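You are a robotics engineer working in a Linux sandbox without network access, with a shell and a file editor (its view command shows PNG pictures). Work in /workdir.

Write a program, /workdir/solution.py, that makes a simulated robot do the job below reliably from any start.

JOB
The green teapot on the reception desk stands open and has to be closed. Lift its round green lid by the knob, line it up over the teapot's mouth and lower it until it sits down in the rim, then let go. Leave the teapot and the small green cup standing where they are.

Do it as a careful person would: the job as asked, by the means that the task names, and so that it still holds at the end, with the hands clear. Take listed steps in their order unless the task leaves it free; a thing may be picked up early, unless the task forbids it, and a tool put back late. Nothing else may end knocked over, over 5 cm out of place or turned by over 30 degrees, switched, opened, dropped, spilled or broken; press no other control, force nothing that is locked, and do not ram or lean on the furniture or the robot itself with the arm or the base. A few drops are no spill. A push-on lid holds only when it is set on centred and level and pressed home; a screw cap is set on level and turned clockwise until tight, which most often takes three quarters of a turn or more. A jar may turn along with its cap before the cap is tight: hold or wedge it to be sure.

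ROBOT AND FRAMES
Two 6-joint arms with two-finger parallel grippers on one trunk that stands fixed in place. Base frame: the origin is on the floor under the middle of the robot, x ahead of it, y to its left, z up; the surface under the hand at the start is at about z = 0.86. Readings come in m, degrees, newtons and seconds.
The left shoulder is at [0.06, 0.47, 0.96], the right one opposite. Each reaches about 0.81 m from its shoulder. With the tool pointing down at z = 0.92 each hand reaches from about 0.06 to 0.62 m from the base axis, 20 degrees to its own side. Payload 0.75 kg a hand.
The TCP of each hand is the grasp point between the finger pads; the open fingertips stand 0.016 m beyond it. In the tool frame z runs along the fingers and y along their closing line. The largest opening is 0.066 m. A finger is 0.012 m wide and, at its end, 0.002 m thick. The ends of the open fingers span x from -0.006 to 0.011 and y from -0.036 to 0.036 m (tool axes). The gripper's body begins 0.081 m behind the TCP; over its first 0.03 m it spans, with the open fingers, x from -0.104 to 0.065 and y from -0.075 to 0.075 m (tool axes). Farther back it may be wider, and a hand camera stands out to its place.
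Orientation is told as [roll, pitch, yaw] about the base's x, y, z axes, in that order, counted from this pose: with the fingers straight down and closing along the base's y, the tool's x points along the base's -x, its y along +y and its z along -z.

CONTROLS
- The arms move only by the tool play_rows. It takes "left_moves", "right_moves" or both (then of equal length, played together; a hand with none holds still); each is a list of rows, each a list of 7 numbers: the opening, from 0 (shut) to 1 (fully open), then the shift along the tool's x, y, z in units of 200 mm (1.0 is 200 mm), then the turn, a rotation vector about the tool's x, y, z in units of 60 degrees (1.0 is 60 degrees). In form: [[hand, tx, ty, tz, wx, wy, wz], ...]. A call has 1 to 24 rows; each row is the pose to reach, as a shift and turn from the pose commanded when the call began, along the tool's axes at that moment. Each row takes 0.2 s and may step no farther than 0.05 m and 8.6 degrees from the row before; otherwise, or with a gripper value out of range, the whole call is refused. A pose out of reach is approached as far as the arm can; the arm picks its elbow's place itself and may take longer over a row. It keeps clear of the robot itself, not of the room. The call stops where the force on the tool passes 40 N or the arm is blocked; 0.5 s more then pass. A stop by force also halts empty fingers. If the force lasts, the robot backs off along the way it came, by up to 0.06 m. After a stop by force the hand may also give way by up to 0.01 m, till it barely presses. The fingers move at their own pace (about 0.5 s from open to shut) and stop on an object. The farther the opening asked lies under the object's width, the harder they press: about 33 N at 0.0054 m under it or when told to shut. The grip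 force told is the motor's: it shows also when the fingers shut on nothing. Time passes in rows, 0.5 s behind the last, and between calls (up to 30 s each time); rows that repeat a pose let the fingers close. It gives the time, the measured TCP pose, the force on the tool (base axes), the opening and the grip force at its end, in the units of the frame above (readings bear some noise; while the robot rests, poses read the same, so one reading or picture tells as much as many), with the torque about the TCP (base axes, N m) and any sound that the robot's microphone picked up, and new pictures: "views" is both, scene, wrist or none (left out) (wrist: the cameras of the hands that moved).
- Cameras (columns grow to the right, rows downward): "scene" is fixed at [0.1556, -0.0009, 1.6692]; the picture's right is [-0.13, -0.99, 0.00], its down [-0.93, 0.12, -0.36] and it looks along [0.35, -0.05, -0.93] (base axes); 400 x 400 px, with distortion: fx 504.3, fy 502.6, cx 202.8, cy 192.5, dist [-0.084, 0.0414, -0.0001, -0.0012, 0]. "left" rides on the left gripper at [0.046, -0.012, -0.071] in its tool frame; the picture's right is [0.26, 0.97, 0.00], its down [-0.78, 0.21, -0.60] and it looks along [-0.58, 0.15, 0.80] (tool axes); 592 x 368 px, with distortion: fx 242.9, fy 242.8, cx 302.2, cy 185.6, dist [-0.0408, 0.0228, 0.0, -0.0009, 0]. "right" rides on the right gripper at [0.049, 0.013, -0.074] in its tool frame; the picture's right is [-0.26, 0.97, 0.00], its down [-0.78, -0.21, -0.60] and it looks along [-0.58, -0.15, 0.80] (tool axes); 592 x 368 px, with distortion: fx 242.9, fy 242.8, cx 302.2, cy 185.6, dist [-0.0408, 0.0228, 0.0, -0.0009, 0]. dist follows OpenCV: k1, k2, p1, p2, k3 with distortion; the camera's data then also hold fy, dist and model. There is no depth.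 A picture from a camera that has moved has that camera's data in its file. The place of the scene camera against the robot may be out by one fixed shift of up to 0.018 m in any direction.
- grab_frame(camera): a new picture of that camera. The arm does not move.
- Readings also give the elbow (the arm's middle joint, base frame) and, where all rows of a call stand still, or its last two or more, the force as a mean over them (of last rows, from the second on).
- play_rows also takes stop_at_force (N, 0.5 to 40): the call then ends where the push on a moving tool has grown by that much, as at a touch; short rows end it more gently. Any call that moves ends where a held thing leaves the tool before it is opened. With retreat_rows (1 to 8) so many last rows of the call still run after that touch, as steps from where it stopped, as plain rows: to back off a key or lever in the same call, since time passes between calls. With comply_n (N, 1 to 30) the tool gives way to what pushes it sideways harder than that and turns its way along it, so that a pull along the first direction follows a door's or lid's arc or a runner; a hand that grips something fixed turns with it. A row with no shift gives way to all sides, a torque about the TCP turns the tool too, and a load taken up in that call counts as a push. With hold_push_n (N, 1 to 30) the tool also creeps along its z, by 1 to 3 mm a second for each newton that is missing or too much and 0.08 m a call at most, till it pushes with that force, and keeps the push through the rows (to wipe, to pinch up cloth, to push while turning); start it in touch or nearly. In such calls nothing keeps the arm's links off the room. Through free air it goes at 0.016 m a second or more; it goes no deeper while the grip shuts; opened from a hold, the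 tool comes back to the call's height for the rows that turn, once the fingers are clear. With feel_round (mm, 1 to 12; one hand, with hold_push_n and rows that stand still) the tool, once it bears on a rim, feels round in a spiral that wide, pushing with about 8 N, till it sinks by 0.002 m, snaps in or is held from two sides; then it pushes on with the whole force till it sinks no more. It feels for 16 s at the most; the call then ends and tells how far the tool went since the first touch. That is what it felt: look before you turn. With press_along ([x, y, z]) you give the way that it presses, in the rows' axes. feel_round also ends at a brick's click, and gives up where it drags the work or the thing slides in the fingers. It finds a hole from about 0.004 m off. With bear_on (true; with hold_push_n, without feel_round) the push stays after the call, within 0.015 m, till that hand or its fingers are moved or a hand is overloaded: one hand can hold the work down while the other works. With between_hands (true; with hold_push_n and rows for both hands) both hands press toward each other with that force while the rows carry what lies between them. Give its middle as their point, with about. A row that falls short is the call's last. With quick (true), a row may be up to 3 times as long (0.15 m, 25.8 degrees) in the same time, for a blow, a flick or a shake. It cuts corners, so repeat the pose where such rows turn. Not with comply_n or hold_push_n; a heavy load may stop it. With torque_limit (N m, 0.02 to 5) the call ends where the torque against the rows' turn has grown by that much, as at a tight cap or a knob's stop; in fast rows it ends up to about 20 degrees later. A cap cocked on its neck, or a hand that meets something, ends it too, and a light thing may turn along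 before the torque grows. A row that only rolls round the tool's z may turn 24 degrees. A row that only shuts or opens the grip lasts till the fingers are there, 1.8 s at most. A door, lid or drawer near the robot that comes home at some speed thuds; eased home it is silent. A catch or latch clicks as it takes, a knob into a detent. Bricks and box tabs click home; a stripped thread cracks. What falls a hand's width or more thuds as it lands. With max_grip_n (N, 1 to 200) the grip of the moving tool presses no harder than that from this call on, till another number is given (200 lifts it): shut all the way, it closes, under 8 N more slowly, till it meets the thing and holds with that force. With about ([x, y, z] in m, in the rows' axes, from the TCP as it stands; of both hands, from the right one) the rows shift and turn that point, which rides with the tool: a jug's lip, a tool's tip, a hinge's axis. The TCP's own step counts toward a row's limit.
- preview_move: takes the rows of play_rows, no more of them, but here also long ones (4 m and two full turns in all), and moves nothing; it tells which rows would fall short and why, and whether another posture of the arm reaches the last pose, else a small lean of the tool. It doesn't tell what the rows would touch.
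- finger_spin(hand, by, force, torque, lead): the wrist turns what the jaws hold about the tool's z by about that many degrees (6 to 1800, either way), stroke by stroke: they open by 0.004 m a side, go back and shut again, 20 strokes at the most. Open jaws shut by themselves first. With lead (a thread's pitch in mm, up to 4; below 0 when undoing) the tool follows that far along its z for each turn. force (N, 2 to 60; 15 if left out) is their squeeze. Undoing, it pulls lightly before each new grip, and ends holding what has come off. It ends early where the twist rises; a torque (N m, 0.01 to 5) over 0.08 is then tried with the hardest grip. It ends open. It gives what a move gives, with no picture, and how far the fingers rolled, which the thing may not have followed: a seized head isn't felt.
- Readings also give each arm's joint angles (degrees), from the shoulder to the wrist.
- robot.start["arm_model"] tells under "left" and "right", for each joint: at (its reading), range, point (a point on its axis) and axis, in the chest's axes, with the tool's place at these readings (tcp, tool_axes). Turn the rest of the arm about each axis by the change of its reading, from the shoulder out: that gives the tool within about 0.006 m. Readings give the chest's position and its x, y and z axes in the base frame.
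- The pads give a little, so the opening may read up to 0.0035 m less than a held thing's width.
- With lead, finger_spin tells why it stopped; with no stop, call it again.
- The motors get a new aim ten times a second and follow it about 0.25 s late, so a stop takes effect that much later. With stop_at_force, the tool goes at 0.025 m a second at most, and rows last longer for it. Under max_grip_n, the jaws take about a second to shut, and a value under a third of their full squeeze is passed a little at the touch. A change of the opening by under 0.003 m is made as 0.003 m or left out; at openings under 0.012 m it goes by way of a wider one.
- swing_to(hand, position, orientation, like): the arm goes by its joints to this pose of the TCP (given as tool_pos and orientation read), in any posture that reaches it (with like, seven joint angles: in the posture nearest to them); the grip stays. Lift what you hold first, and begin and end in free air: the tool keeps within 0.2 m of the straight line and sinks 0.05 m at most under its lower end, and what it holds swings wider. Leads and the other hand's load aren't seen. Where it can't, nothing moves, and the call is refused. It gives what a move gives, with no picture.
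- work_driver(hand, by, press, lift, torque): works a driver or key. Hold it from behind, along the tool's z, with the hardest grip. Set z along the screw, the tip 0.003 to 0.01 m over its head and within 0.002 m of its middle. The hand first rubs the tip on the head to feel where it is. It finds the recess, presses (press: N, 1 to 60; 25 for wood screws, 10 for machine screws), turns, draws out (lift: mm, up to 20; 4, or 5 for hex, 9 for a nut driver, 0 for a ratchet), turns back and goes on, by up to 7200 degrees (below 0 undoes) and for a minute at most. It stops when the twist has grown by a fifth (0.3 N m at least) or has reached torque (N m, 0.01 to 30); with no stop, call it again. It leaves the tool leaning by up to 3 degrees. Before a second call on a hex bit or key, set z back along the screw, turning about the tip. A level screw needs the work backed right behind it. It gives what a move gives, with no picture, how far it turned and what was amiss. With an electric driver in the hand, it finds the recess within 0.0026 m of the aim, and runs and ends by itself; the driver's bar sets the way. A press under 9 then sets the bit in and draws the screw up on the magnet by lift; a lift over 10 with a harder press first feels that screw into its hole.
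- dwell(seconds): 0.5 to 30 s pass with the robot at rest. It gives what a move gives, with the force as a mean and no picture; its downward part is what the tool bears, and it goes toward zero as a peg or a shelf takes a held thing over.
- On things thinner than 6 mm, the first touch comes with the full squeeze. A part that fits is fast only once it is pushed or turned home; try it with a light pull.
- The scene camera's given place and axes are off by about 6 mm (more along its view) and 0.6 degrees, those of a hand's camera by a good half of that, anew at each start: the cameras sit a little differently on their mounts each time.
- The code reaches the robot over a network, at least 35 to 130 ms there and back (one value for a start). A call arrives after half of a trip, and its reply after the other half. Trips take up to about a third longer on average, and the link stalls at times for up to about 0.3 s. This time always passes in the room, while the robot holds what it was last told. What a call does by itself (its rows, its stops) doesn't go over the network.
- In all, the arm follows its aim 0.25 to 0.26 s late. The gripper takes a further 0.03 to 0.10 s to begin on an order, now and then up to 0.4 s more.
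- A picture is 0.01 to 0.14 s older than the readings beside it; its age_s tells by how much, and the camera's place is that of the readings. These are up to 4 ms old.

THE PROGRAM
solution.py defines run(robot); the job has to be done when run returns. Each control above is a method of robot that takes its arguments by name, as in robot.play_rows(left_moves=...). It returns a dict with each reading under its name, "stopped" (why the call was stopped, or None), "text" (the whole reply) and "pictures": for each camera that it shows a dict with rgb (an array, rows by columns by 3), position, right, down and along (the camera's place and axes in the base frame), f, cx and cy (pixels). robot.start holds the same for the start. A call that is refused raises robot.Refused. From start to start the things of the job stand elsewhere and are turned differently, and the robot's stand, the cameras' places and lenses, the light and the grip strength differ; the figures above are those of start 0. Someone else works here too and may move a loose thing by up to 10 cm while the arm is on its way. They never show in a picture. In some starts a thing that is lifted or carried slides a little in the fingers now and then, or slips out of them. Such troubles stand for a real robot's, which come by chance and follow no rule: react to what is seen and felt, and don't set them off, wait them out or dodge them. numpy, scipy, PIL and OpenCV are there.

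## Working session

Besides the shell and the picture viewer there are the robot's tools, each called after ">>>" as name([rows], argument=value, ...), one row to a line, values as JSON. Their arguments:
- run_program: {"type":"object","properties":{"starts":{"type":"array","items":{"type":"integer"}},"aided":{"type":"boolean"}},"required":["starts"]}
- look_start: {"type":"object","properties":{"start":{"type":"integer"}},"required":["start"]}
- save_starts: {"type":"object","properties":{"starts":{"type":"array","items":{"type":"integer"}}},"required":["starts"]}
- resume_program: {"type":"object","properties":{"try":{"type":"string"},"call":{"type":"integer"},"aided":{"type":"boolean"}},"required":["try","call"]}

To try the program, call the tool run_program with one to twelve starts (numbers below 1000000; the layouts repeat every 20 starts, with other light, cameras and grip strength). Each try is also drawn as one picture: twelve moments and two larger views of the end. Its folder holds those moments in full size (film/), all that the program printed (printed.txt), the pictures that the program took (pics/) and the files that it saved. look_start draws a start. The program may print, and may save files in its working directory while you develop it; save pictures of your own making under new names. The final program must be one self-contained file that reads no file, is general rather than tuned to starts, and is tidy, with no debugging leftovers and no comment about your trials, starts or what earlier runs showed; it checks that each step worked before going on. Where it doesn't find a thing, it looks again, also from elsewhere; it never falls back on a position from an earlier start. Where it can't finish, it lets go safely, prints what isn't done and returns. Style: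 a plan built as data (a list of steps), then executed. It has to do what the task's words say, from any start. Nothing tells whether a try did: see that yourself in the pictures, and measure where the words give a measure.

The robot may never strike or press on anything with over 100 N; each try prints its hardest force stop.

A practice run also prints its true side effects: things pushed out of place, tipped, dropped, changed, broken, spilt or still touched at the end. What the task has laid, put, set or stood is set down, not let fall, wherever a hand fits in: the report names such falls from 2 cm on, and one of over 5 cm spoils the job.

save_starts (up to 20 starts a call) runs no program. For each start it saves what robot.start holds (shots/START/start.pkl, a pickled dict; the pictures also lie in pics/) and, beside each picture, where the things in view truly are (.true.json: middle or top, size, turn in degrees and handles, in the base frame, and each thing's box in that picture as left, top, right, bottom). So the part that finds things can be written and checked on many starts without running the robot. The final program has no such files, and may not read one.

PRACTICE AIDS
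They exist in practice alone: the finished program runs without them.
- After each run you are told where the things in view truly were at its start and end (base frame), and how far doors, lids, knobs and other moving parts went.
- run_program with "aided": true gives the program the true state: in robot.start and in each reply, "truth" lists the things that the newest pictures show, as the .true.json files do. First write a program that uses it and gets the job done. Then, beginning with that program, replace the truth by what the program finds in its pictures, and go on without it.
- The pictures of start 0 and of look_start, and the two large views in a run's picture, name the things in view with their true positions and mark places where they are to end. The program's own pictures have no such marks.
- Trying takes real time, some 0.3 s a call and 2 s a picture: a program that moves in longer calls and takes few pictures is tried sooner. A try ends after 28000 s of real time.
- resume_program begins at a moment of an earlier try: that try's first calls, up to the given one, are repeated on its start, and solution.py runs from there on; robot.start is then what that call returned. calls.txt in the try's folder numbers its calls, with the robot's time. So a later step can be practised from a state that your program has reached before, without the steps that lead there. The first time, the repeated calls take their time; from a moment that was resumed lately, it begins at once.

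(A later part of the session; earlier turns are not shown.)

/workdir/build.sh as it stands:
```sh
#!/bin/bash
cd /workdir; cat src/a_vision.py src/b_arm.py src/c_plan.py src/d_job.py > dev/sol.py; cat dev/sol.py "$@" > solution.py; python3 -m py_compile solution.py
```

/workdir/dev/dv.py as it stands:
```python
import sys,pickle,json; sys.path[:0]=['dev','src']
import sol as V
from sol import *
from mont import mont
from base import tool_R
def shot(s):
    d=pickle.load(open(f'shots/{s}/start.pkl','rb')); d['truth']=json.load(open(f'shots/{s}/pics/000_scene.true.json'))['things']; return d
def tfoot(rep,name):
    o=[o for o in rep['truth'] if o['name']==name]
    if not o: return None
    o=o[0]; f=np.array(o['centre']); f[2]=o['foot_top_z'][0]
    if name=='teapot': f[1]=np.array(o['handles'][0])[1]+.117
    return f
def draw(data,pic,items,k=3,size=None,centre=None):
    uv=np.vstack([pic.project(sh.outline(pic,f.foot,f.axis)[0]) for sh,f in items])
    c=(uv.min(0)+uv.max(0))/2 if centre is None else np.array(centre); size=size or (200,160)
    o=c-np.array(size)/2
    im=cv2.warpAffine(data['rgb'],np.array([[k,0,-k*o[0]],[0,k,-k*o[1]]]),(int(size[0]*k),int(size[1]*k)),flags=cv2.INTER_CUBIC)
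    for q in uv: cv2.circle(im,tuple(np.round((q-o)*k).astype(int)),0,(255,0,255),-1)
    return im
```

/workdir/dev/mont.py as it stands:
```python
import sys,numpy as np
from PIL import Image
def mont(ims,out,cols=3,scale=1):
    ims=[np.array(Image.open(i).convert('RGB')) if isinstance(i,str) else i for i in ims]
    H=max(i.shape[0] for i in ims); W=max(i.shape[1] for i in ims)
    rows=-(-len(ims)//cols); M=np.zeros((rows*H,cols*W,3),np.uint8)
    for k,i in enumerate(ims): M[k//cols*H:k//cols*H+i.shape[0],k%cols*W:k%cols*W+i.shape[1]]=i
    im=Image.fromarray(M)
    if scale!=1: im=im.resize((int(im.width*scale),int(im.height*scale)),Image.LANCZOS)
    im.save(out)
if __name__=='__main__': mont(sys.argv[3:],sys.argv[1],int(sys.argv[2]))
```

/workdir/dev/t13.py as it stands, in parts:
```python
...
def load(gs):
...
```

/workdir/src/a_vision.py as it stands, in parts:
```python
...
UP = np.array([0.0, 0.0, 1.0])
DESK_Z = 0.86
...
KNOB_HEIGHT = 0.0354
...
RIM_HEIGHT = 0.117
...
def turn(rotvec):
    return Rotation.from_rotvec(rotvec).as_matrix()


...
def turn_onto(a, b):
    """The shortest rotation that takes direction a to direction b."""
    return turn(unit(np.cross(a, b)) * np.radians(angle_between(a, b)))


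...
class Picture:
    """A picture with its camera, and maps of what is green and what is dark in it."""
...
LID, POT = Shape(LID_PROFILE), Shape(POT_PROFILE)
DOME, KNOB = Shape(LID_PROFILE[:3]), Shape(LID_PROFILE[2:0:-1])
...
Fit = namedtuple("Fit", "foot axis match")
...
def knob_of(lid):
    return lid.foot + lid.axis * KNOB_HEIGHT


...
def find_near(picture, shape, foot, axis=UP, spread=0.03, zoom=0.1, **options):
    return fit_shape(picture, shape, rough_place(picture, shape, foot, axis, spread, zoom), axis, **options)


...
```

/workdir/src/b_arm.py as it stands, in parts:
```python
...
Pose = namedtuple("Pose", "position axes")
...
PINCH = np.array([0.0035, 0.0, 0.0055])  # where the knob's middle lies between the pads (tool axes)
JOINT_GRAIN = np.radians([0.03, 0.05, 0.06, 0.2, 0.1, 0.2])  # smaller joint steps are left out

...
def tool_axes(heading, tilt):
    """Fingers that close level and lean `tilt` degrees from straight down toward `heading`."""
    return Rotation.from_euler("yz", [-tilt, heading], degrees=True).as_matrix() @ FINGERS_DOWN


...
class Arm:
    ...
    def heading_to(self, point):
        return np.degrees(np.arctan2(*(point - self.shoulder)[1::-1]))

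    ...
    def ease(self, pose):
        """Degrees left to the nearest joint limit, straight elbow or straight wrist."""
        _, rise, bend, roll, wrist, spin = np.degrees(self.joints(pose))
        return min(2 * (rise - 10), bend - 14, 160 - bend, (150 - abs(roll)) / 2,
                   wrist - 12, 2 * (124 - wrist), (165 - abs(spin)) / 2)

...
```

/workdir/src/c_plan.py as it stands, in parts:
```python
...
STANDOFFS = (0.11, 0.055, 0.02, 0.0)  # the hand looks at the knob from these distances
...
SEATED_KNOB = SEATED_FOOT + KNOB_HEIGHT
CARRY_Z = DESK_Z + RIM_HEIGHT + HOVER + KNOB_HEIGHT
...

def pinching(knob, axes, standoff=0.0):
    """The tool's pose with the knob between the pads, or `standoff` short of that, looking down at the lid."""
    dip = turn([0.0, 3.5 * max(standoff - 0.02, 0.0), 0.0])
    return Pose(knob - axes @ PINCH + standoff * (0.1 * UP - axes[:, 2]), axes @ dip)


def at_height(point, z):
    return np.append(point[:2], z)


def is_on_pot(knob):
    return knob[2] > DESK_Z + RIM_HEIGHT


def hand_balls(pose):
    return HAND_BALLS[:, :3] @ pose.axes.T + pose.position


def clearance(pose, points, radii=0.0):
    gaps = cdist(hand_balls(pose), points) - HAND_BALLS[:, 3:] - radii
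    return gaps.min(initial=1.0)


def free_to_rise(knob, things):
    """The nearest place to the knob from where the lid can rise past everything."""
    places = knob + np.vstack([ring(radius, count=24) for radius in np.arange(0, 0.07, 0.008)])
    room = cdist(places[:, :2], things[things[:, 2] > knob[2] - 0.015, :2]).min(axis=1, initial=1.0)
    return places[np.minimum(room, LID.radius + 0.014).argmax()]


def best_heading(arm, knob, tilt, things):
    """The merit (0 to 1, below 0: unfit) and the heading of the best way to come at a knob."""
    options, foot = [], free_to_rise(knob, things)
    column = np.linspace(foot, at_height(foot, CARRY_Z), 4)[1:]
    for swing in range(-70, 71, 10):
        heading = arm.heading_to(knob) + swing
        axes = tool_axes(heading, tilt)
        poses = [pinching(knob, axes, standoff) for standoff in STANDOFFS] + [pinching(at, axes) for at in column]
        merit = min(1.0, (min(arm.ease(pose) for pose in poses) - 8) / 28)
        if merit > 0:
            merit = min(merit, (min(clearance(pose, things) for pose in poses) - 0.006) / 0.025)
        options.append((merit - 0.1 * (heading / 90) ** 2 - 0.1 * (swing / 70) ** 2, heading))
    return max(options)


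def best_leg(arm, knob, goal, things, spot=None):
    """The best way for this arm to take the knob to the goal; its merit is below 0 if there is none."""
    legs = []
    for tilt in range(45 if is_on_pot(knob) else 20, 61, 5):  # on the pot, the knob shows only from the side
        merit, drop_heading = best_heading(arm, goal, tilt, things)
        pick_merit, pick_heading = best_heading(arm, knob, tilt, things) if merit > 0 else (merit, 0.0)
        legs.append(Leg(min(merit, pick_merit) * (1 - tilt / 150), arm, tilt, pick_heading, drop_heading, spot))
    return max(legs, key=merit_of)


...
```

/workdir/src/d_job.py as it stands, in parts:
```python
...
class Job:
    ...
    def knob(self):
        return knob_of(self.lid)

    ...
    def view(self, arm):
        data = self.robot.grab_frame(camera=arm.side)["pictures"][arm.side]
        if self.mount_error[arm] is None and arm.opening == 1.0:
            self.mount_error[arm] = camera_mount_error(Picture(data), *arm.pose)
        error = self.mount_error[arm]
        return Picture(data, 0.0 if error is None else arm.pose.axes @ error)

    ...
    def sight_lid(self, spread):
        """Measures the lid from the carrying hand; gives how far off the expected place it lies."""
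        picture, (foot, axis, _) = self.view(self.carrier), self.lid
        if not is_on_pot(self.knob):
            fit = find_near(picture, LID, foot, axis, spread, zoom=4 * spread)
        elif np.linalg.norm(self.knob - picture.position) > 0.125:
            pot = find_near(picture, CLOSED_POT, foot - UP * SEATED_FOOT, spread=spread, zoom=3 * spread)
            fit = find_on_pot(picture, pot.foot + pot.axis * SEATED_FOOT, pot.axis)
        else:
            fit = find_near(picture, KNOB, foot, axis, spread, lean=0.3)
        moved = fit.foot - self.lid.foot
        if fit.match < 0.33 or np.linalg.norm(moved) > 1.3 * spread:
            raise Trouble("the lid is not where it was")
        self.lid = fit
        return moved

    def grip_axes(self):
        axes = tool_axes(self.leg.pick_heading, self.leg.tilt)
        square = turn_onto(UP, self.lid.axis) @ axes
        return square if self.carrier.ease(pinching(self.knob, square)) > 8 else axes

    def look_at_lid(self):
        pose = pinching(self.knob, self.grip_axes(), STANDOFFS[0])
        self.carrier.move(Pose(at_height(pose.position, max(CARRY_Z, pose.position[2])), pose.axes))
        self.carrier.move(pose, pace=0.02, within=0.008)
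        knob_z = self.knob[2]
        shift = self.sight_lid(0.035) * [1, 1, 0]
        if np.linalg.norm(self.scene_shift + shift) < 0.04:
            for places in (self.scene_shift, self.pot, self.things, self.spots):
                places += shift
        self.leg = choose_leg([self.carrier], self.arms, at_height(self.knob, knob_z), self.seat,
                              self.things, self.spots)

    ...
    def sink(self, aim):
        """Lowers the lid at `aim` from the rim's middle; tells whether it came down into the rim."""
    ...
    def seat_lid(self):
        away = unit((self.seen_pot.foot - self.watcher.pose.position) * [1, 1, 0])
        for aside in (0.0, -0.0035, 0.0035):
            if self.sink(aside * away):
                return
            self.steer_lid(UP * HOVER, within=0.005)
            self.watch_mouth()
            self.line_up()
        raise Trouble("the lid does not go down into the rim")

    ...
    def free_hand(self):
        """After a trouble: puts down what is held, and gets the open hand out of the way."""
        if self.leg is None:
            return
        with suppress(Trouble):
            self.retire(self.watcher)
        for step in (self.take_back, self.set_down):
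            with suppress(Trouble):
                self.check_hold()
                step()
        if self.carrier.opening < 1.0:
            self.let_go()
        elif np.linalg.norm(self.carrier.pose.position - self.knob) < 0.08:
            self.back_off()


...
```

View /workdir/pics/z.png

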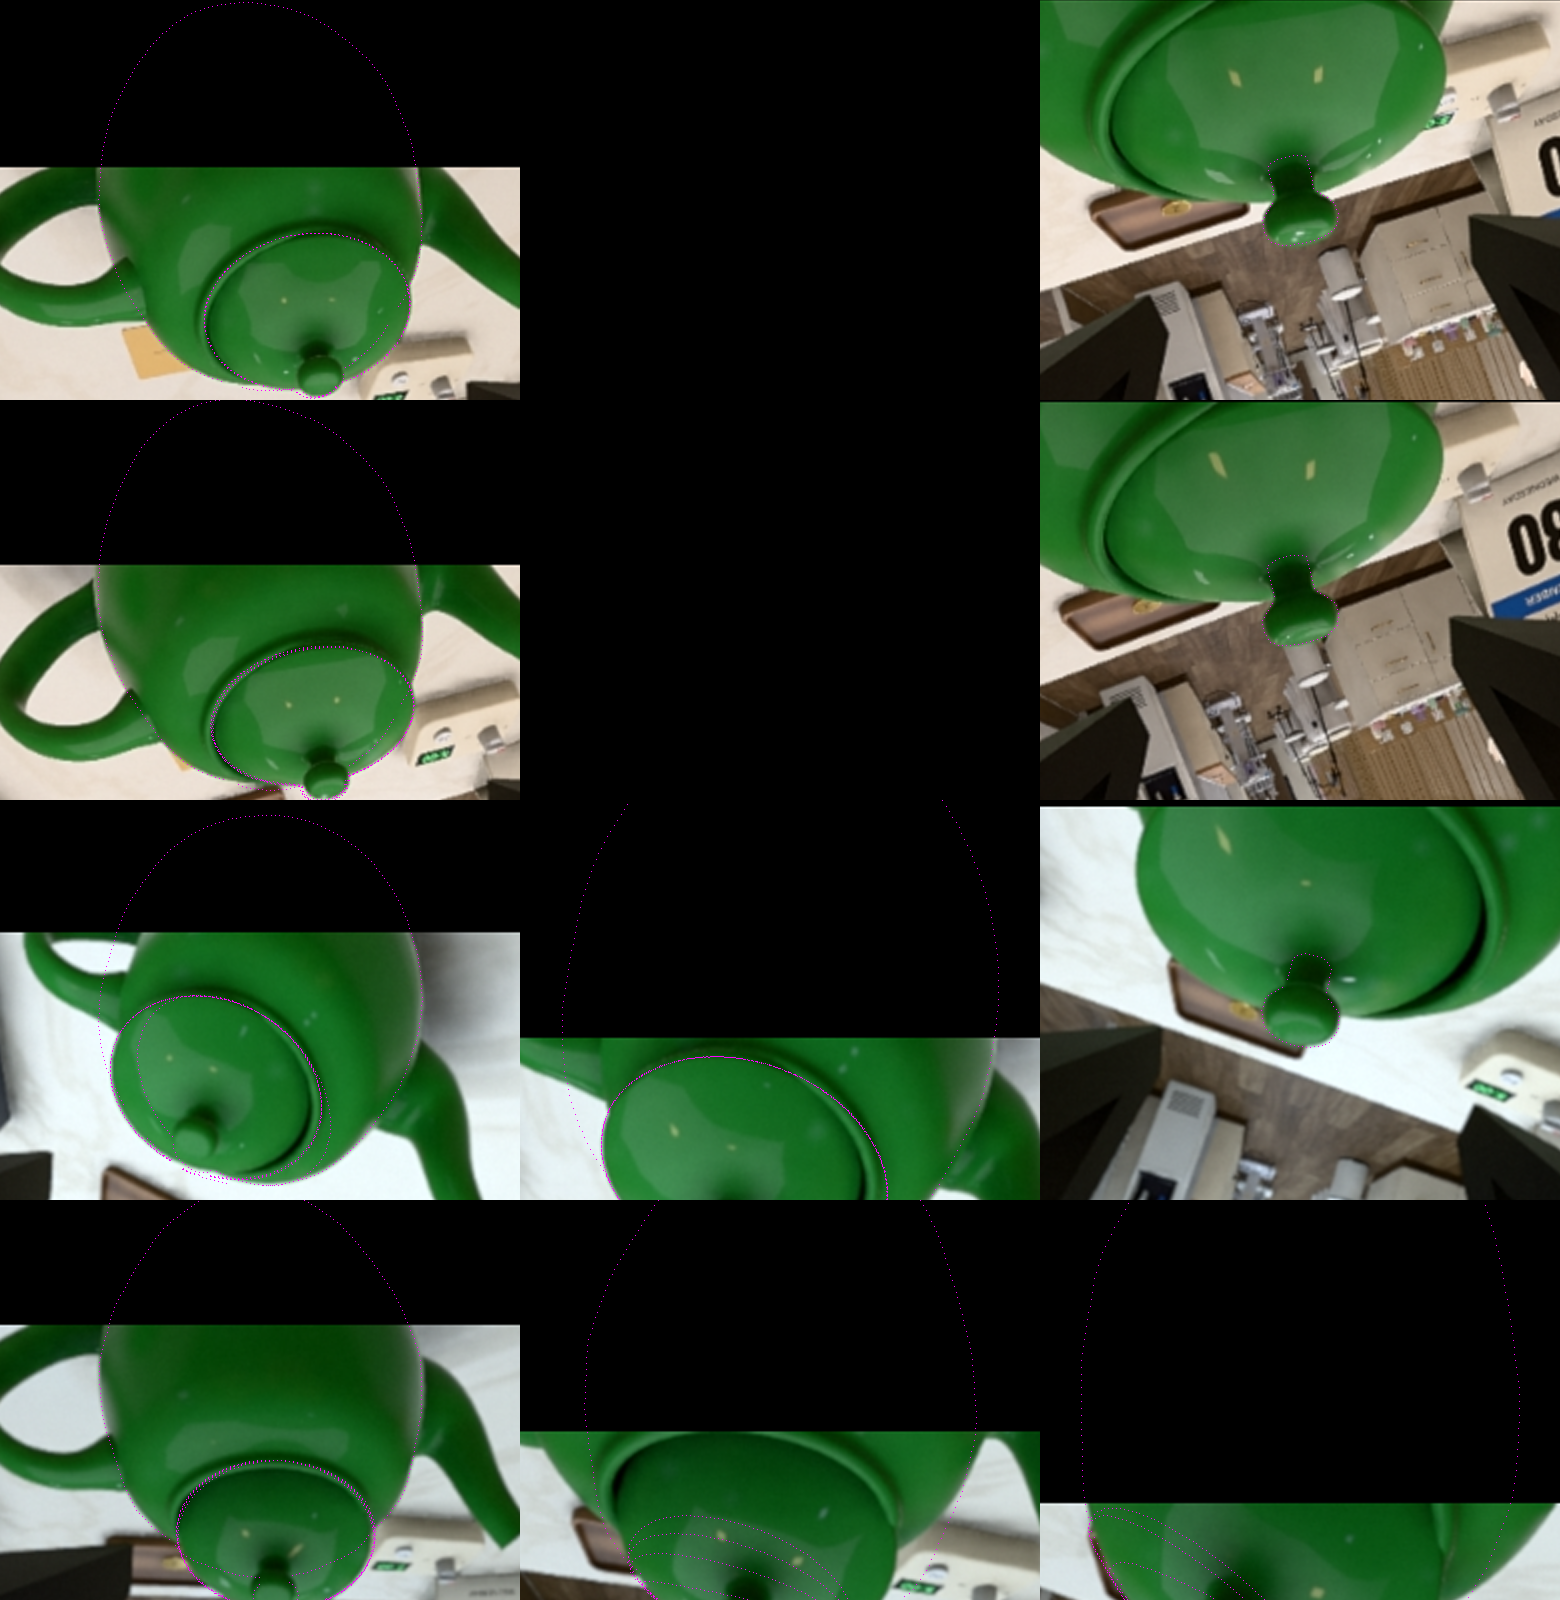

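```bash
cd /workdir && python3 dev/rep.py f runs/012_start14 | awk '$1>=66 && $1<=112' | cut -c1-170
```

```text
66 91 reach_kno mv r n3 [ 566.5  -11.1 1008.8] w66.0 F[-14. -18.  -1.] 
67 0 reach_kno see r K0.43 | true[3. 0. 1.] tilt 9
68 93 grip_knob mv r n3 [ 566.7  -11.1 1009. ] w18.4 F[-12. -15.   0.] 
69 94 lift_lid mv r n4 [ 566.4  -11.2 1015.9] w18.4 F[ 2.  2. -9.] 
70 96 lift_lid mv r n4 [ 567.7  -10.5 1027. ] w18.4 F[11. 16. -4.] 
71 0 lift_lid see r L0.56 | true[ 4.  1. 20.] tilt 9
72 97 lift_lid mv r n4 [ 564.9  -11.1 1048.1] w18.4 F[ 1.  1. -8.] 
73 99 carry_lid mv r n3 [ 558.4  -12.5 1048.7] w18.4 F[19. 25.  0.] 
74 102 watch_mou mv l n15 [ 530.7  113.  1011.2] w66.0 F[-22.  11.  -7.] 
75 0 watch_mou see l P0.69 | true[-6. -0. 43.] tilt 6
76 0 line_up see l P0.59 L0.76 off[-5.6  0.2 42.6] ax[-4.2 -3.7] | true[-6. -0. 43.] tilt 6
77 104 line_up mv r n4 [ 565.7  -11.1 1050.1] w18.2 F[-13. -15.  -3.] 
78 0 line_up see l P0.61 L0.74 off[ 2.5 -1.6 44.4] ax[-1.1  0.5] | true[ 3. -1. 45.] tilt 1
79 106 seat_lid mv r n5 [ 556.6  -10.1 1036.6] w18.2 F[18. 22.  1.] 
80 0 seat_lid see l P0.57 L0.49 off[-6.4 -3.2 30.4] ax[-2.  3.] | true[-7. -0. 32.] tilt 1
81 108 seat_lid mv r n5 [ 558.1   -6.6 1024.8] w18.2 F[2. 1. 6.] 
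82 0 seat_lid see l P0.50 L0.54 off[-4.6  1.6 18.1] ax[-2.  -0.5] | true[-6.  3. 19.] tilt 0
83 110 seat_lid mv r n3 [ 556.6   -8.4 1017.9] w18.2 F[20. 24.  2.] 
84 0 seat_lid see l P0.48 D0.54 off[-8.2 -1.2 12.1] ax[-1.2 -1.3] | true[-8.  2. 12.] tilt 1
85 111 seat_lid mv r n3 [ 559.    -6.2 1021.9] w18.2 F[-18. -22.  -5.] 
86 0 seat_lid see l P0.49 L0.61 off[-4.6  2.6 15.2] ax[-1.5 -1.4] | true[-5.  3. 17.] tilt 1
87 112 seat_lid mv r n3 [ 557.8   -9.2 1018.1] w18.2 F[20. 27.  2.] 
88 0 seat_lid see l P0.48 D0.58 off[-7.2 -1.3 12.6] ax[-0.7 -1.6] | true[-6.  1. 13.] tilt 1
89 114 seat_lid mv r n5 [ 557.8   -7.6 1016.5] w18.2 F[-8. -9.  1.] 
90 0 seat_lid see l P0.48 D0.61 off[-6.7  0.7 11.2] ax[-0.3 -2.2] | true[-6.  2. 11.] tilt 0
91 116 seat_lid mv r n5 [ 560.1   -9.1 1010.3] w18.2 F[ 8. 10.  9.] 
92 0 seat_lid see l P0.48 D0.39 off[-5.8 -0.8  4.6] ax[ 1.3 -2.3] | true[-5.  1.  5.] tilt 5
93 118 seat_lid mv r n5 [ 561.5  -10.  1007.4] w18.4 F[ 8. 10.  9.] 
94 0 seat_lid see l P0.50 D0.16 | true[-5. -0.  2.] tilt 10
95 120 free_hand mv l n4 [ 531.8  111.6 1045.3] w66.0 F[-24.  13. -10.] 
96 123 free_hand mv l n14 [ 245.3  314.7 1124.5] w66.0 F[ 9. -5.  8.] 
97 125 free_hand mv r n5 [ 562.8  -10.  1006.5] w18.4 F[8. 8. 9.] 
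98 126 free_hand mv r n5 [ 563.5  -10.  1006.2] w18.4 F[11. 14. 16.] 
99 128 free_hand mv r n3 [561.2 -10.5 993.6] w65.5 F[ 1. -1.  5.] 
100 129 free_hand mv r n4 [ 549.9  -10.6 1011.5] w65.8 F[14. 18. -1.] 
101 132 free_hand mv r n10 [ 493.9  -20.3 1084.5] w65.8 F[15. 21.  3.] 
102 136 clear_han mv r n15 [ 249.1 -314.1 1129.6] w65.8 F[7. 8. 7.] 
103 0 find_pot see s | true[-4. -1.  1.] tilt 15
104 0 find_lid see s | true[-4. -1.  1.] tilt 15
105 0 find_lid see s | true[-4. -1.  1.] tilt 15
106 0 find_lid see s | true[-4. -1.  1.] tilt 15
107 140 find_lid mv l n14 [ 472.    82.3 1003. ] w66.0 F[-16.  13.  -5.] 
108 0 find_lid see l off[-2.  -1.8  0.5] ax[16.1  7.1] | true[-4. -1.  1.] tilt 15
109 142 find_lid mv l n4 [ 472.2   82.  1046.5] w66.0 F[-2.  2. -9.] 
110 145 find_lid mv l n13 [ 245.   313.3 1119.5] w66.0 F[ 9. -6.  7.] 
111 148 find_lid mv r n13 [ 465.7 -102.8 1008.4] w65.8 F[-13. -10.  -3.] 
112 0 find_lid see r off[-0.   4.1  0.4] ax[15.6  6.6] | true[-4. -1.  1.] tilt 15
```

```bash
cd /workdir && cat > dev/t18.py <<'E'
from dv import *
np.set_printoptions(precision=1,suppress=True,linewidth=170)
ims=[]
for run in ['runs/012_start13','runs/012_start14']:
    L=pickle.load(open(f'{run}/log.pkl','rb')); E=pickle.load(open(f'{run}/ev.pkl','rb'))
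    fits=lambda i,n:[(Fit(*e[3][1]),e[3][2]) for e in E if e[0]==i and e[2]=='fit' and e[3][0]==n]
    for i,(tag,r) in enumerate(L):
        if tag=='look_at_lid' and fits(i,'DOME'):
            f0,_=max(fits(i,'DOME'),key=lambda t:t[0].match)
            j=i+1
            while not fits(j,'DOME'): j+=1
            data=list(L[j][1]['pictures'].values())[0]; pic=Picture(data); pic.position=fits(j,'DOME')[0][1]
            f1=find_near(pic,KNOB,f0.foot,f0.axis,0.02,lean=0.3)
            ims.append(draw(data,pic,[(KNOB,f1),(KNOB,f0)],2,(130,100)))
            k=[fits(m,'KNOB') for m in range(j,j+4) if fits(m,'KNOB')]
            ref=knob_of(k[0][0][0]) if k else knob_of(f1)
            print(i,'first',(knob_of(f0)-ref)*1e3,'ax',np.degrees(f0.axis[:2]),'mid %.2f'%f1.match,(knob_of(f1)-ref)*1e3,bool(k))
mont(ims,'pics/z.png',6)
E
python3 dev/t18.py
```

```text
68 first [ 5.  11.1 -2.9] ax [-0.3 -2.1] mid 0.35 [1.5 3.9 0.2] True
121 first [ 4.1 12.4 -7.2] ax [ 5.8 -2.7] mid 0.31 [-2.6  3.7  1.2] True
177 first [ 5.7 12.3 -4.6] ax [-2.   0.5] mid 0.35 [-0.4  3.5  0.7] True
231 first [-7.2 12.3  7.2] ax [1.5 7.7] mid 0.18 [-81.9   5.1  52.2] True
254 first [ 2.7 12.8 -5. ] ax [-1.4 12.9] mid 0.24 [-10.1   4.9   2.4] True
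313 first [6.1 7.1 3.6] ax [-19.7  -7.2] mid 0.32 [0. 0. 0.] False
334 first [47.5  3.4  0.1] ax [-19.   2.] mid 0.14 [0. 0. 0.] False
355 first [109.8  18.7 -18.3] ax [-20.    3.7] mid 0.40 [0. 0. 0.] False
376 first [113.1  20.6 -19.3] ax [-21.    2.9] mid 0.38 [0. 0. 0.] False
59 first [-5.4  0.3 -4.9] ax [-7.5  1.4] mid 0.46 [ 1.7 -0.8 -1.1] True
118 first [-0.6  1.8 -6.2] ax [15.9  5.9] mid 0.57 [-2.6 -0.1 -0.8] True
174 first [-2.2 -0.3 -3.6] ax [ 2.2 -9. ] mid 0.55 [ 1.9 -0.8 -0.4] True
197 first [-0.9 -0.2 -2.9] ax [ 2.4 -7.1] mid 0.52 [-0.1 -0.  -0.4] True
220 first [-1.8 -1.6 -3.3] ax [ 2.3 -9. ] mid 0.50 [0. 0. 0.] False
241 first [-3.9 -1.9 -3.5] ax [ 2.4 -8.6] mid 0.50 [-0.8 -0.  -0.8] True
264 first [-1.5 -1.5 -3.6] ax [ 2.6 -8.9] mid 0.59 [ 1.7  0.1 -1. ] True
287 first [-4.3 -1.7 -3.5] ax [ 2.4 -8.6] mid 0.38 [-3.7 -0.4 -0. ] True
310 first [-0.6 -0.  -3.7] ax [ 2.6 -6.9] mid 0.54 [ 2.   0.1 -1.7] True
```

View /workdir/pics/z.png

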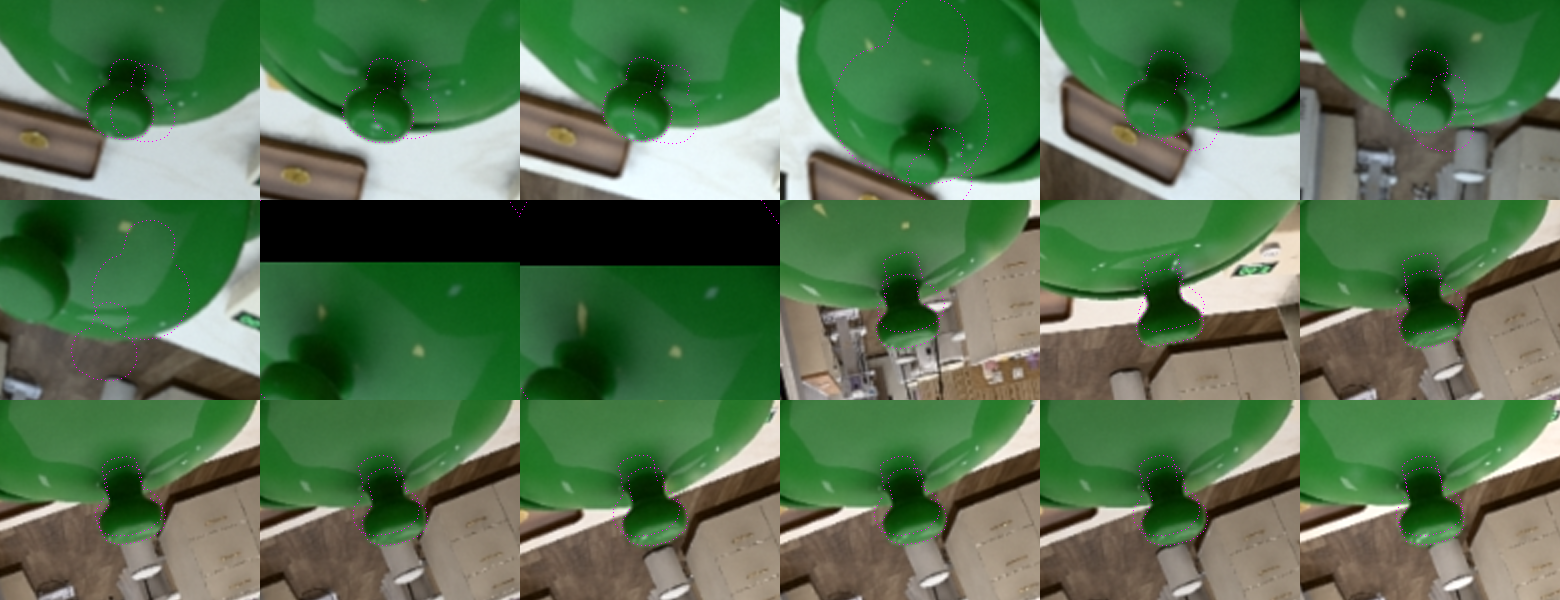

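```bash
cd /workdir && python3 - <<'E'
import re
p='src/c_plan.py'; s=open(p).read()
old=s[s.index('def pinching('):s.index('def hand_balls(')]
new='''def at_height(point, z):
    return np.append(point[:2], z)


def is_on_pot(knob):
    return knob[2] > DESK_Z + RIM_HEIGHT


def pinching(knob, axes, standoff=0.0):
    """The tool's pose with the knob between the pads, or `standoff` short of that with the lid in view."""
    position = knob - axes @ PINCH + 0.1 * standoff * UP
    if is_on_pot(knob):  # against the green of the pot, the knob shows only from the side
        return Pose(position - standoff * axes @ CAMERA_TO_PINCH, axes)
    dip = turn([0.0, 3.5 * max(standoff - 0.02, 0.0), 0.0])
    return Pose(position - standoff * axes[:, 2], axes @ dip)


'''
s=s.replace(old,new)
old=s[s.index('def best_heading('):s.index('def best_leg(')]
new='''def approach(knob, axes):
    return [pinching(knob, axes, standoff) for standoff in STANDOFFS]


def fitness(arm, poses, things):
    """From 0 (barely) to 1: how well the arm reaches these poses and keeps clear of the things."""
    merit = min(1.0, (min(arm.ease(pose) for pose in poses) - 8) / 28)
    if merit <= 0:
        return merit
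    return min(merit, (min(clearance(pose, things) for pose in poses) - 0.006) / 0.025)


def best_heading(arm, knob, tilt, things):
    """The merit (below 0: unfit) and the heading of the best way to come at a knob."""
    options, foot = [], free_to_rise(knob, things)
    column = np.linspace(foot, at_height(foot, CARRY_Z), 4)[1:]
    for swing in range(-70, 71, 10):
        heading = arm.heading_to(knob) + swing
        axes = tool_axes(heading, tilt)
        merit = fitness(arm, approach(knob, axes) + [pinching(at, axes) for at in column], things)
        options.append((merit - 0.1 * (heading / 90) ** 2 - 0.1 * (swing / 70) ** 2, heading))
    return max(options)


'''
s=s.replace(old,new)
s=s.replace("    for tilt in range(45 if is_on_pot(knob) else 20, 61, 5):  # on the pot, the knob shows only from the side\n","    for tilt in range(50 if is_on_pot(knob) else 20, 61, 5):\n")
open(p,'w').write(s)

p='src/b_arm.py'; s=open(p).read()
s=s.replace("JOINT_GRAIN =","CAMERA_TO_PINCH = np.array([-0.49, 0.0, 0.87])\nJOINT_GRAIN =",1)
open(p,'w').write(s)

p='src/d_job.py'; s=open(p).read()
old=s[s.index("        if not is_on_pot(self.knob):\n            fit = find_near(picture, LID"):s.index("        moved = fit.foot - self.lid.foot")]
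new='''        if is_on_pot(self.knob):
            fit = find_near(picture, KNOB, foot, axis, spread, zoom=0.12, lean=0.3)
        else:
            fit = find_near(picture, LID, foot, axis, spread, zoom=4 * spread)
'''
s=s.replace(old,new)
old=s[s.index("    def grip_axes(self):"):s.index("    def look_at_lid(self):")]
new='''    def grip_axes(self):
        """The planned axes of the tool, set square to a leaning lid where the arm can do that."""
        axes = tool_axes(self.leg.pick_heading, self.leg.tilt)
        square = turn_onto(UP, self.lid.axis) @ axes
        return square if fitness(self.carrier, approach(self.knob, square), self.things) > 0 else axes

'''
s=s.replace(old,new)
s=s.replace('''            if self.sink(aside * away):
                return
''','''            with suppress(Trouble):
                if self.sink(aside * away):
                    return
''')
open(p,'w').write(s)
E
bash build.sh; cat dev/t8.py; python3 dev/t8.py
```

```text
from dv import *
import time
def world(s):
    d=shot(s); pic=Picture(d['pictures']['scene'])
    l=standing(pic,LID,find_on_desk(pic,LID)); pic.position+=tfoot(d,'teapot lid')-l
    l=standing(pic,LID,find_on_desk(pic,LID)); p=standing(pic,POT,find_on_desk(pic,POT,open_mouth=True))
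    return d,l,p,*map_desk(pic,p,l)
d,l0,p0,th0,sp0=world(5)
arms=[Arm(None,h,d) for h in('left','right')]
def lim(a,k,t,h,th):
    ax=tool_axes(h,t); P=[pinching(at_height(k,CARRY_Z),ax)]+[pinching(k,ax,s) for s in(0,.05,.11)]
    J=np.degrees([a.joints(p) for p in P]); return 'rise%.0f bend%.0f wr%.0f cl%.0f'%(J[:,1].min(),J[:,2].min(),J[:,4].min(),1e3*min(clearance(p,th) for p in P))
if __name__=='__main__':
  for x in(.39,.44,.49):
    for y in(-.2,-.15,-.1,-.05,0):
        sh=np.array([x,y,.86])-l0; l,p,th,sp=l0+sh,p0+sh,th0+sh,sp0+sh; t=time.time()
        g=choose_leg(arms,arms,l+UP*KNOB_HEIGHT,p+UP*SEATED_KNOB,th,sp)
        print(x,y,'%s %.2f T%d %d %d'%(g.arm.side,g.merit,g.tilt,g.pick_heading,g.drop_heading),g.spot,'%.1fs'%(time.time()-t),'|',lim(g.arm,l+UP*KNOB_HEIGHT,g.tilt,g.pick_heading,th),'|',lim(g.arm,p+UP*SEATED_KNOB,g.tilt,g.drop_heading,th))
0.39 -0.2 right 0.58 T40 -10 39 None 0.2s | rise67 bend89 wr47 cl51 | rise50 bend49 wr44 cl33
0.39 -0.15 right 0.42 T45 -5 42 None 0.2s | rise61 bend85 wr49 cl48 | rise44 bend40 wr38 cl33
0.39 -0.1 left 0.35 T50 -29 -2 None 0.2s | rise35 bend38 wr38 cl32 | rise61 bend72 wr51 cl33
0.39 -0.05 left 0.58 T50 -17 1 None 0.2s | rise40 bend49 wr45 cl35 | rise66 bend81 wr50 cl33
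0.39 0 left 0.68 T35 -14 -3 None 0.2s | rise46 bend48 wr49 cl57 | rise72 bend80 wr50 cl33
0.44 -0.2 right 0.44 T45 -14 36 None 0.2s | rise60 bend83 wr49 cl44 | rise45 bend42 wr38 cl33
0.44 -0.15 right 0.30 T55 0 29 None 0.1s | rise58 bend88 wr44 cl45 | rise38 bend36 wr35 cl33
0.44 -0.1 left 0.22 T60 -26 1 None 0.1s | rise31 bend38 wr36 cl16 | rise54 bend69 wr50 cl33
0.44 -0.05 left 0.45 T60 -13 5 None 0.1s | rise34 bend47 wr46 cl25 | rise60 bend78 wr50 cl32
0.44 0 left 0.61 T45 -11 9 None 0.2s | rise42 bend48 wr46 cl46 | rise63 bend74 wr53 cl33
0.49 -0.2 right 0.32 T55 -7 23 None 0.1s | rise56 bend85 wr43 cl37 | rise39 bend37 wr35 cl33
0.49 -0.15 right 0.28 T60 -13 20 [0.38619423 0.11196744 0.86      ] 2.9s | rise47 bend74 wr55 cl26 | rise24 bend12 wr40 cl32
0.49 -0.1 left 0.11 T60 -32 3 None 0.1s | rise28 bend31 wr26 cl15 | rise47 bend56 wr51 cl32
0.49 -0.05 left 0.32 T55 -20 7 None 0.1s | rise33 bend37 wr37 cl27 | rise52 bend62 wr51 cl33
0.49 0 left 0.50 T55 -7 12 None 0.2s | rise36 bend45 wr46 cl38 | rise57 bend69 wr50 cl33
```

```bash
cd /workdir && cat > dev/t19.py <<'E'
from t8 import *
for x,y in[(.49,-.15),(.49,-.1)]:
  sh=np.array([x,y,.86])-l0; l,p,th,sp=l0+sh,p0+sh,th0+sh,sp0+sh
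  for a in arms:
    for t in(55,60,65):
        m,h=best_heading(a,p+UP*SEATED_KNOB,t,th); ax=tool_axes(h,t)
        P=approach(p+UP*SEATED_KNOB,ax)+[pinching(at_height(p,CARRY_Z),ax)]
        print(x,y,a.side,t,'goal %.2f %d'%(m,h),np.round([a.ease(q) for q in P]),np.round([1e3*clearance(q,th) for q in P]),'pick %.2f %d'%best_heading(a,l+UP*KNOB_HEIGHT,t,th))
for s in range(20): print(s,tfoot(shot(s),'teapot lid')[:2],end='; ')
E
python3 dev/t19.py
```

```text
0.49 -0.15 left 55 goal 0.84 -9 [35. 33. 32. 32. 34.] [74. 40. 35. 33. 71.] pick -0.81 -35
0.49 -0.15 left 60 goal 0.73 0 [37. 40. 40. 35. 29.] [68. 36. 34. 33. 67.] pick -0.81 -35
0.49 -0.15 left 65 goal 0.81 0 [33. 35. 38. 39. 34.] [61. 31. 33. 27. 59.] pick -0.25 -45
0.49 -0.15 right 55 goal -0.07 46 [ 9. 14. 19. 17.  7.] [63. 40. 35. 33. 71.] pick 0.64 -3
0.49 -0.15 right 60 goal -0.02 26 [20. 21. 23. 17.  8.] [67. 36. 34. 32. 66.] pick 0.51 -13
0.49 -0.15 right 65 goal 0.31 26 [18. 17. 18. 20. 18.] [61. 31. 32. 27. 59.] pick 0.40 -13
0.49 -0.1 left 55 goal 0.97 3 [39. 41. 42. 41. 37.] [74. 40. 35. 33. 71.] pick -0.05 -42
0.49 -0.1 left 60 goal 0.92 3 [35. 37. 39. 39. 42.] [67. 36. 34. 32. 66.] pick 0.18 -32
0.49 -0.1 left 65 goal 0.79 13 [32. 34. 35. 36. 35.] [61. 31. 33. 27. 59.] pick 0.16 -22
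0.49 -0.1 right 55 goal -0.80 28 [ 28.  14. -14. -14. -14.] [74. 40. 35. 33. 71.] pick 0.74 0
0.49 -0.1 right 60 goal -0.80 28 [ 22.  24.  -1. -14. -14.] [68. 36. 34. 33. 66.] pick 0.60 -9
0.49 -0.1 right 65 goal -0.58 48 [-7.  0.  8.  9. -5.] [46. 31. 32. 27. 59.] pick 0.49 -9
0 [ 0.44 -0.15]; 1 [ 0.39 -0.05]; 2 [ 0.44 -0.1 ]; 3 [ 0.44 -0.15]; 4 [ 0.49 -0.15]; 5 [ 0.49 -0.15]; 6 [0.44 0.  ]; 7 [ 0.49 -0.1 ]; 8 [ 0.39 -0.15]; 9 [ 0.49 -0.15]; 10 [ 0.49 -0.2 ]; 11 [ 0.39 -0.2 ]; 12 [ 0.39 -0.1 ]; 13 [ 0.39 -0.05]; 14 [ 0.49 -0.2 ]; 15 [ 0.44 -0.1 ]; 16 [ 0.49 -0.15]; 17 [0.49 0.  ]; 18 [ 0.39 -0.05]; 19 [0.39 0.  ]; 
```

```bash
cd /workdir && bash build.sh dev/spy.py
```

```text
(no output)
```

>>> run_program(starts=[5,9,16,4], aided=true)

```text
start 5: the program ran to its end; ended at 126 s after 88 calls; force stops 0; side effects: none; picture: runs/013_start5/film.png
truly, at the start (base frame, m): teapot lid middle [0.49, -0.15, 0.88], turned -90.0 degrees; teapot middle [0.56, 0.054, 0.919], turned -90.0 degrees; tea cup middle [0.41, -0.01, 0.888], turned -90.0 degrees; visit card middle [0.4, 0.26, 0.86], turned -87.0 degrees; card terminal cancel button middle [0.625, -0.174, 0.898], slid to -0.0 (shut 0.0, open 0.003); card terminal enter button middle [0.625, -0.226, 0.898], slid to -0.0 (shut 0.0, open 0.003); loyalty stamp middle [0.54, 0.32, 0.899], turned -90.0 degrees; card terminal lash key middle [0.66, -0.2, 0.898], slid to -0.0 (shut 0.0, open 0.003); card terminal facial key middle [0.66, -0.174, 0.898], slid to -0.0 (shut 0.0, open 0.003); card terminal nails key middle [0.66, -0.226, 0.898], slid to -0.0 (shut 0.0, open 0.003); visit card middle [0.4, 0.42, 0.86], turned -90.0 degrees; sample drawer middle [0.526, -0.1, 0.719],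 slid to 0.0 (shut 0.0, open 0.39)
truly, at the end (base frame, m): teapot lid middle [0.562, 0.052, 0.989], turned -67.0 degrees; teapot middle [0.56, 0.054, 0.919], turned -90.0 degrees; visit card middle [0.4, 0.26, 0.86], turned -87.0 degrees; visit card middle [0.4, 0.42, 0.86], turned -90.0 degrees; loyalty stamp middle [0.54, 0.32, 0.899], turned -90.0 degrees; tea cup middle [0.41, -0.01, 0.888], turned -90.0 degrees; till one key middle [0.59, -0.545, 1.021], slid to -0.0 (shut 0.0, open 0.002); ink pad middle [0.56, 0.46, 0.868], turned -90.0 degrees; card terminal enter button middle [0.625, -0.226, 0.898], slid to -0.0 (shut 0.0, open 0.003)
truly, parts that move: card terminal cancel button slides from 0 (shut) to 3 (open) mm: -0 at the start, -0 to -0 on the way, -0 at the end; card terminal enter button slides from 0 (shut) to 3 (open) mm: -0 at the start, -0 to -0 on the way, -0 at the end; card terminal lash key slides from 0 (shut) to 3 (open) mm: -0 at the start, -0 to -0 on the way, -0 at the end; card terminal facial key slides from 0 (shut) to 3 (open) mm: -0 at the start, -0 to -0 on the way, -0 at the end; card terminal nails key slides from 0 (shut) to 3 (open) mm: -0 at the start, -0 to -0 on the way, -0 at the end; sample drawer slides from 0 (shut) to 390 (open) mm: 0 at the start, 0 to 0 on the way, 0 at the end; till one key slides from 0 (shut) to 2 (open) mm: -0 at the start, -0 to -0 on the way, -0 at the end; till five key slides from 0 (shut) to 2 (open) mm: -0 at the start, -0 to -0 on the way, -0 at the end
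Could not bring the fingers round the knob: the lid is not where it was.
The lid sits in the teapot's rim.

start 9: the program ran to its end; ended at 66 s after 52 calls; force stops 0; side effects: none; picture: runs/013_start9/film.png
truly, at the start (base frame, m): teapot lid middle [0.49, -0.15, 0.88], turned -90.0 degrees; teapot middle [0.56, 0.053, 0.919], turned -90.0 degrees; tea cup middle [0.41, -0.01, 0.888], turned -90.0 degrees; visit card middle [0.4, 0.26, 0.86], turned -87.0 degrees; card terminal enter button middle [0.625, -0.226, 0.898], slid to -0.0 (shut 0.0, open 0.003); card terminal cancel button middle [0.625, -0.174, 0.898], slid to -0.0 (shut 0.0, open 0.003); card terminal nails key middle [0.66, -0.226, 0.898], slid to -0.0 (shut 0.0, open 0.003); card terminal lash key middle [0.66, -0.2, 0.898], slid to -0.0 (shut 0.0, open 0.003); card terminal facial key middle [0.66, -0.174, 0.898], slid to -0.0 (shut 0.0, open 0.003); card terminal middle [0.7, -0.2, 0.878], turned -90.0 degrees; sample drawer middle [0.526, -0.1, 0.719], slid to 0.0 (shut 0.0, open 0.39); till one key middle [0.59, -0.545, 1.021], slid to -0.0 (shut 0.0, open 0.002); loyalty stamp middle [0.54, 0.32, 0.899], turned -90.0 degrees; visit card middle [0.4, 0.42, 0.86], turned -90.0 degrees
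truly, at the end (base frame, m): teapot lid middle [0.558, 0.051, 0.989], turned -51.0 degrees; teapot middle [0.56, 0.053, 0.919], turned -90.0 degrees; visit card middle [0.4, 0.26, 0.86], turned -87.0 degrees; visit card middle [0.4, 0.42, 0.86], turned -90.0 degrees; loyalty stamp middle [0.54, 0.32, 0.899], turned -90.0 degrees; tea cup middle [0.41, -0.01, 0.888], turned -90.0 degrees
truly, parts that move: card terminal enter button slides from 0 (shut) to 3 (open) mm: -0 at the start, -0 to -0 on the way, -0 at the end; card terminal cancel button slides from 0 (shut) to 3 (open) mm: -0 at the start, -0 to -0 on the way, -0 at the end; card terminal nails key slides from 0 (shut) to 3 (open) mm: -0 at the start, -0 to -0 on the way, -0 at the end; card terminal lash key slides from 0 (shut) to 3 (open) mm: -0 at the start, -0 to -0 on the way, -0 at the end; card terminal facial key slides from 0 (shut) to 3 (open) mm: -0 at the start, -0 to -0 on the way, -0 at the end; sample drawer slides from 0 (shut) to 390 (open) mm: 0 at the start, 0 to 0 on the way, 0 at the end; till one key slides from 0 (shut) to 2 (open) mm: -0 at the start, -0 to -0 on the way, -0 at the end; treatment timer start button slides from 0 (shut) to 3 (open) mm: -0 at the start, -0 to -0 on the way, -0 at the end
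The lid sits in the teapot's rim.

start 16: the program ran to its end; ended at 128 s after 97 calls; force stops 0; side effects: none; picture: runs/013_start16/film.png
truly, at the start (base frame, m): teapot lid middle [0.49, -0.15, 0.88], turned -90.0 degrees; teapot middle [0.56, 0.054, 0.919], turned -90.0 degrees; tea cup middle [0.41, -0.01, 0.888], turned -90.0 degrees; visit card middle [0.4, 0.26, 0.86], turned -87.0 degrees; card terminal cancel button middle [0.625, -0.174, 0.898], slid to -0.0 (shut 0.0, open 0.003); card terminal enter button middle [0.625, -0.226, 0.898], slid to -0.0 (shut 0.0, open 0.003); card terminal facial key middle [0.66, -0.174, 0.898], slid to -0.0 (shut 0.0, open 0.003); card terminal lash key middle [0.66, -0.2, 0.898], slid to -0.0 (shut 0.0, open 0.003); card terminal nails key middle [0.66, -0.226, 0.898], slid to -0.0 (shut 0.0, open 0.003); visit card middle [0.4, 0.42, 0.86], turned -90.0 degrees; sample drawer middle [0.526, -0.1, 0.719], slid to 0.0 (shut 0.0, open 0.39)
truly, at the end (base frame, m): teapot lid middle [0.56, 0.047, 0.989], turned -82.0 degrees; teapot middle [0.56, 0.054, 0.919], turned -90.0 degrees; visit card middle [0.4, 0.26, 0.86], turned -87.0 degrees; loyalty stamp middle [0.54, 0.32, 0.899], turned -90.0 degrees; ink pad middle [0.56, 0.46, 0.868], turned -90.0 degrees; tea cup middle [0.41, -0.01, 0.888], turned -90.0 degrees
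truly, parts that move: card terminal cancel button slides from 0 (shut) to 3 (open) mm: -0 at the start, -0 to -0 on the way, -0 at the end; card terminal enter button slides from 0 (shut) to 3 (open) mm: -0 at the start, -0 to -0 on the way, -0 at the end; card terminal facial key slides from 0 (shut) to 3 (open) mm: -0 at the start, -0 to -0 on the way, -0 at the end; card terminal lash key slides from 0 (shut) to 3 (open) mm: -0 at the start, -0 to -0 on the way, -0 at the end; card terminal nails key slides from 0 (shut) to 3 (open) mm: -0 at the start, -0 to -0 on the way, -0 at the end; sample drawer slides from 0 (shut) to 390 (open) mm: 0 at the start, 0 to 0 on the way, 0 at the end; till one key slides from 0 (shut) to 2 (open) mm: -0 at the start, -0 to -0 on the way, -0 at the end; treatment timer start button slides from 0 (shut) to 3 (open) mm: -0 at the start, -0 to -0 on the way, -0 at the end
The lid sits in the teapot's rim.

start 4: the program ran to its end; ended at 63 s after 48 calls; force stops 0; side effects: none; picture: runs/013_start4/film.png
truly, at the start (base frame, m): teapot lid middle [0.49, -0.15, 0.88], turned -90.0 degrees; teapot middle [0.56, 0.054, 0.919], turned -90.0 degrees; tea cup middle [0.41, -0.01, 0.888], turned -90.0 degrees; visit card middle [0.4, 0.26, 0.86], turned -87.0 degrees; card terminal enter button middle [0.625, -0.226, 0.898], slid to -0.0 (shut 0.0, open 0.003); card terminal cancel button middle [0.625, -0.174, 0.898], slid to -0.0 (shut 0.0, open 0.003); loyalty stamp middle [0.54, 0.32, 0.899], turned -90.0 degrees; card terminal lash key middle [0.66, -0.2, 0.898], slid to -0.0 (shut 0.0, open 0.003); card terminal nails key middle [0.66, -0.226, 0.898], slid to -0.0 (shut 0.0, open 0.003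); card terminal facial key middle [0.66, -0.174, 0.898], slid to -0.0 (shut 0.0, open 0.003); visit card middle [0.4, 0.42, 0.86], turned -90.0 degrees; card terminal middle [0.7, -0.2, 0.878], turned -90.0 degrees; sample drawer middle [0.526, -0.1, 0.719], slid to 0.0 (shut 0.0, open 0.39); till one key middle [0.59, -0.545, 1.021], slid to -0.0 (shut 0.0, open 0.002); gift card middle [0.7, 0.02, 0.86], turned -85.0 degrees; ink pad middle [0.56, 0.46, 0.868], turned -90.0 degrees
truly, at the end (base frame, m): teapot lid middle [0.561, 0.051, 0.989], turned -49.0 degrees; teapot middle [0.56, 0.054, 0.919], turned -90.0 degrees; visit card middle [0.4, 0.26, 0.86], turned -87.0 degrees; loyalty stamp middle [0.54, 0.32, 0.899], turned -90.0 degrees; tea cup middle [0.41, -0.01, 0.888], turned -90.0 degrees; ink pad middle [0.56, 0.46, 0.868], turned -90.0 degrees; card terminal enter button middle [0.625, -0.226, 0.898], slid to -0.0 (shut 0.0, open 0.003)
truly, parts that move: card terminal enter button slides from 0 (shut) to 3 (open) mm: -0 at the start, -0 to -0 on the way, -0 at the end; card terminal cancel button slides from 0 (shut) to 3 (open) mm: -0 at the start, -0 to -0 on the way, -0 at the end; card terminal lash key slides from 0 (shut) to 3 (open) mm: -0 at the start, -0 to -0 on the way, -0 at the end; card terminal nails key slides from 0 (shut) to 3 (open) mm: -0 at the start, -0 to -0 on the way, -0 at the end; card terminal facial key slides from 0 (shut) to 3 (open) mm: -0 at the start, -0 to -0 on the way, -0 at the end; sample drawer slides from 0 (shut) to 390 (open) mm: 0 at the start, 0 to 0 on the way, 0 at the end; till one key slides from 0 (shut) to 2 (open) mm: -0 at the start, -0 to -0 on the way, -0 at the end; treatment timer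 start button slides from 0 (shut) to 3 (open) mm: -0 at the start, -0 to -0 on the way, -0 at the end
The lid sits in the teapot's rim.
```

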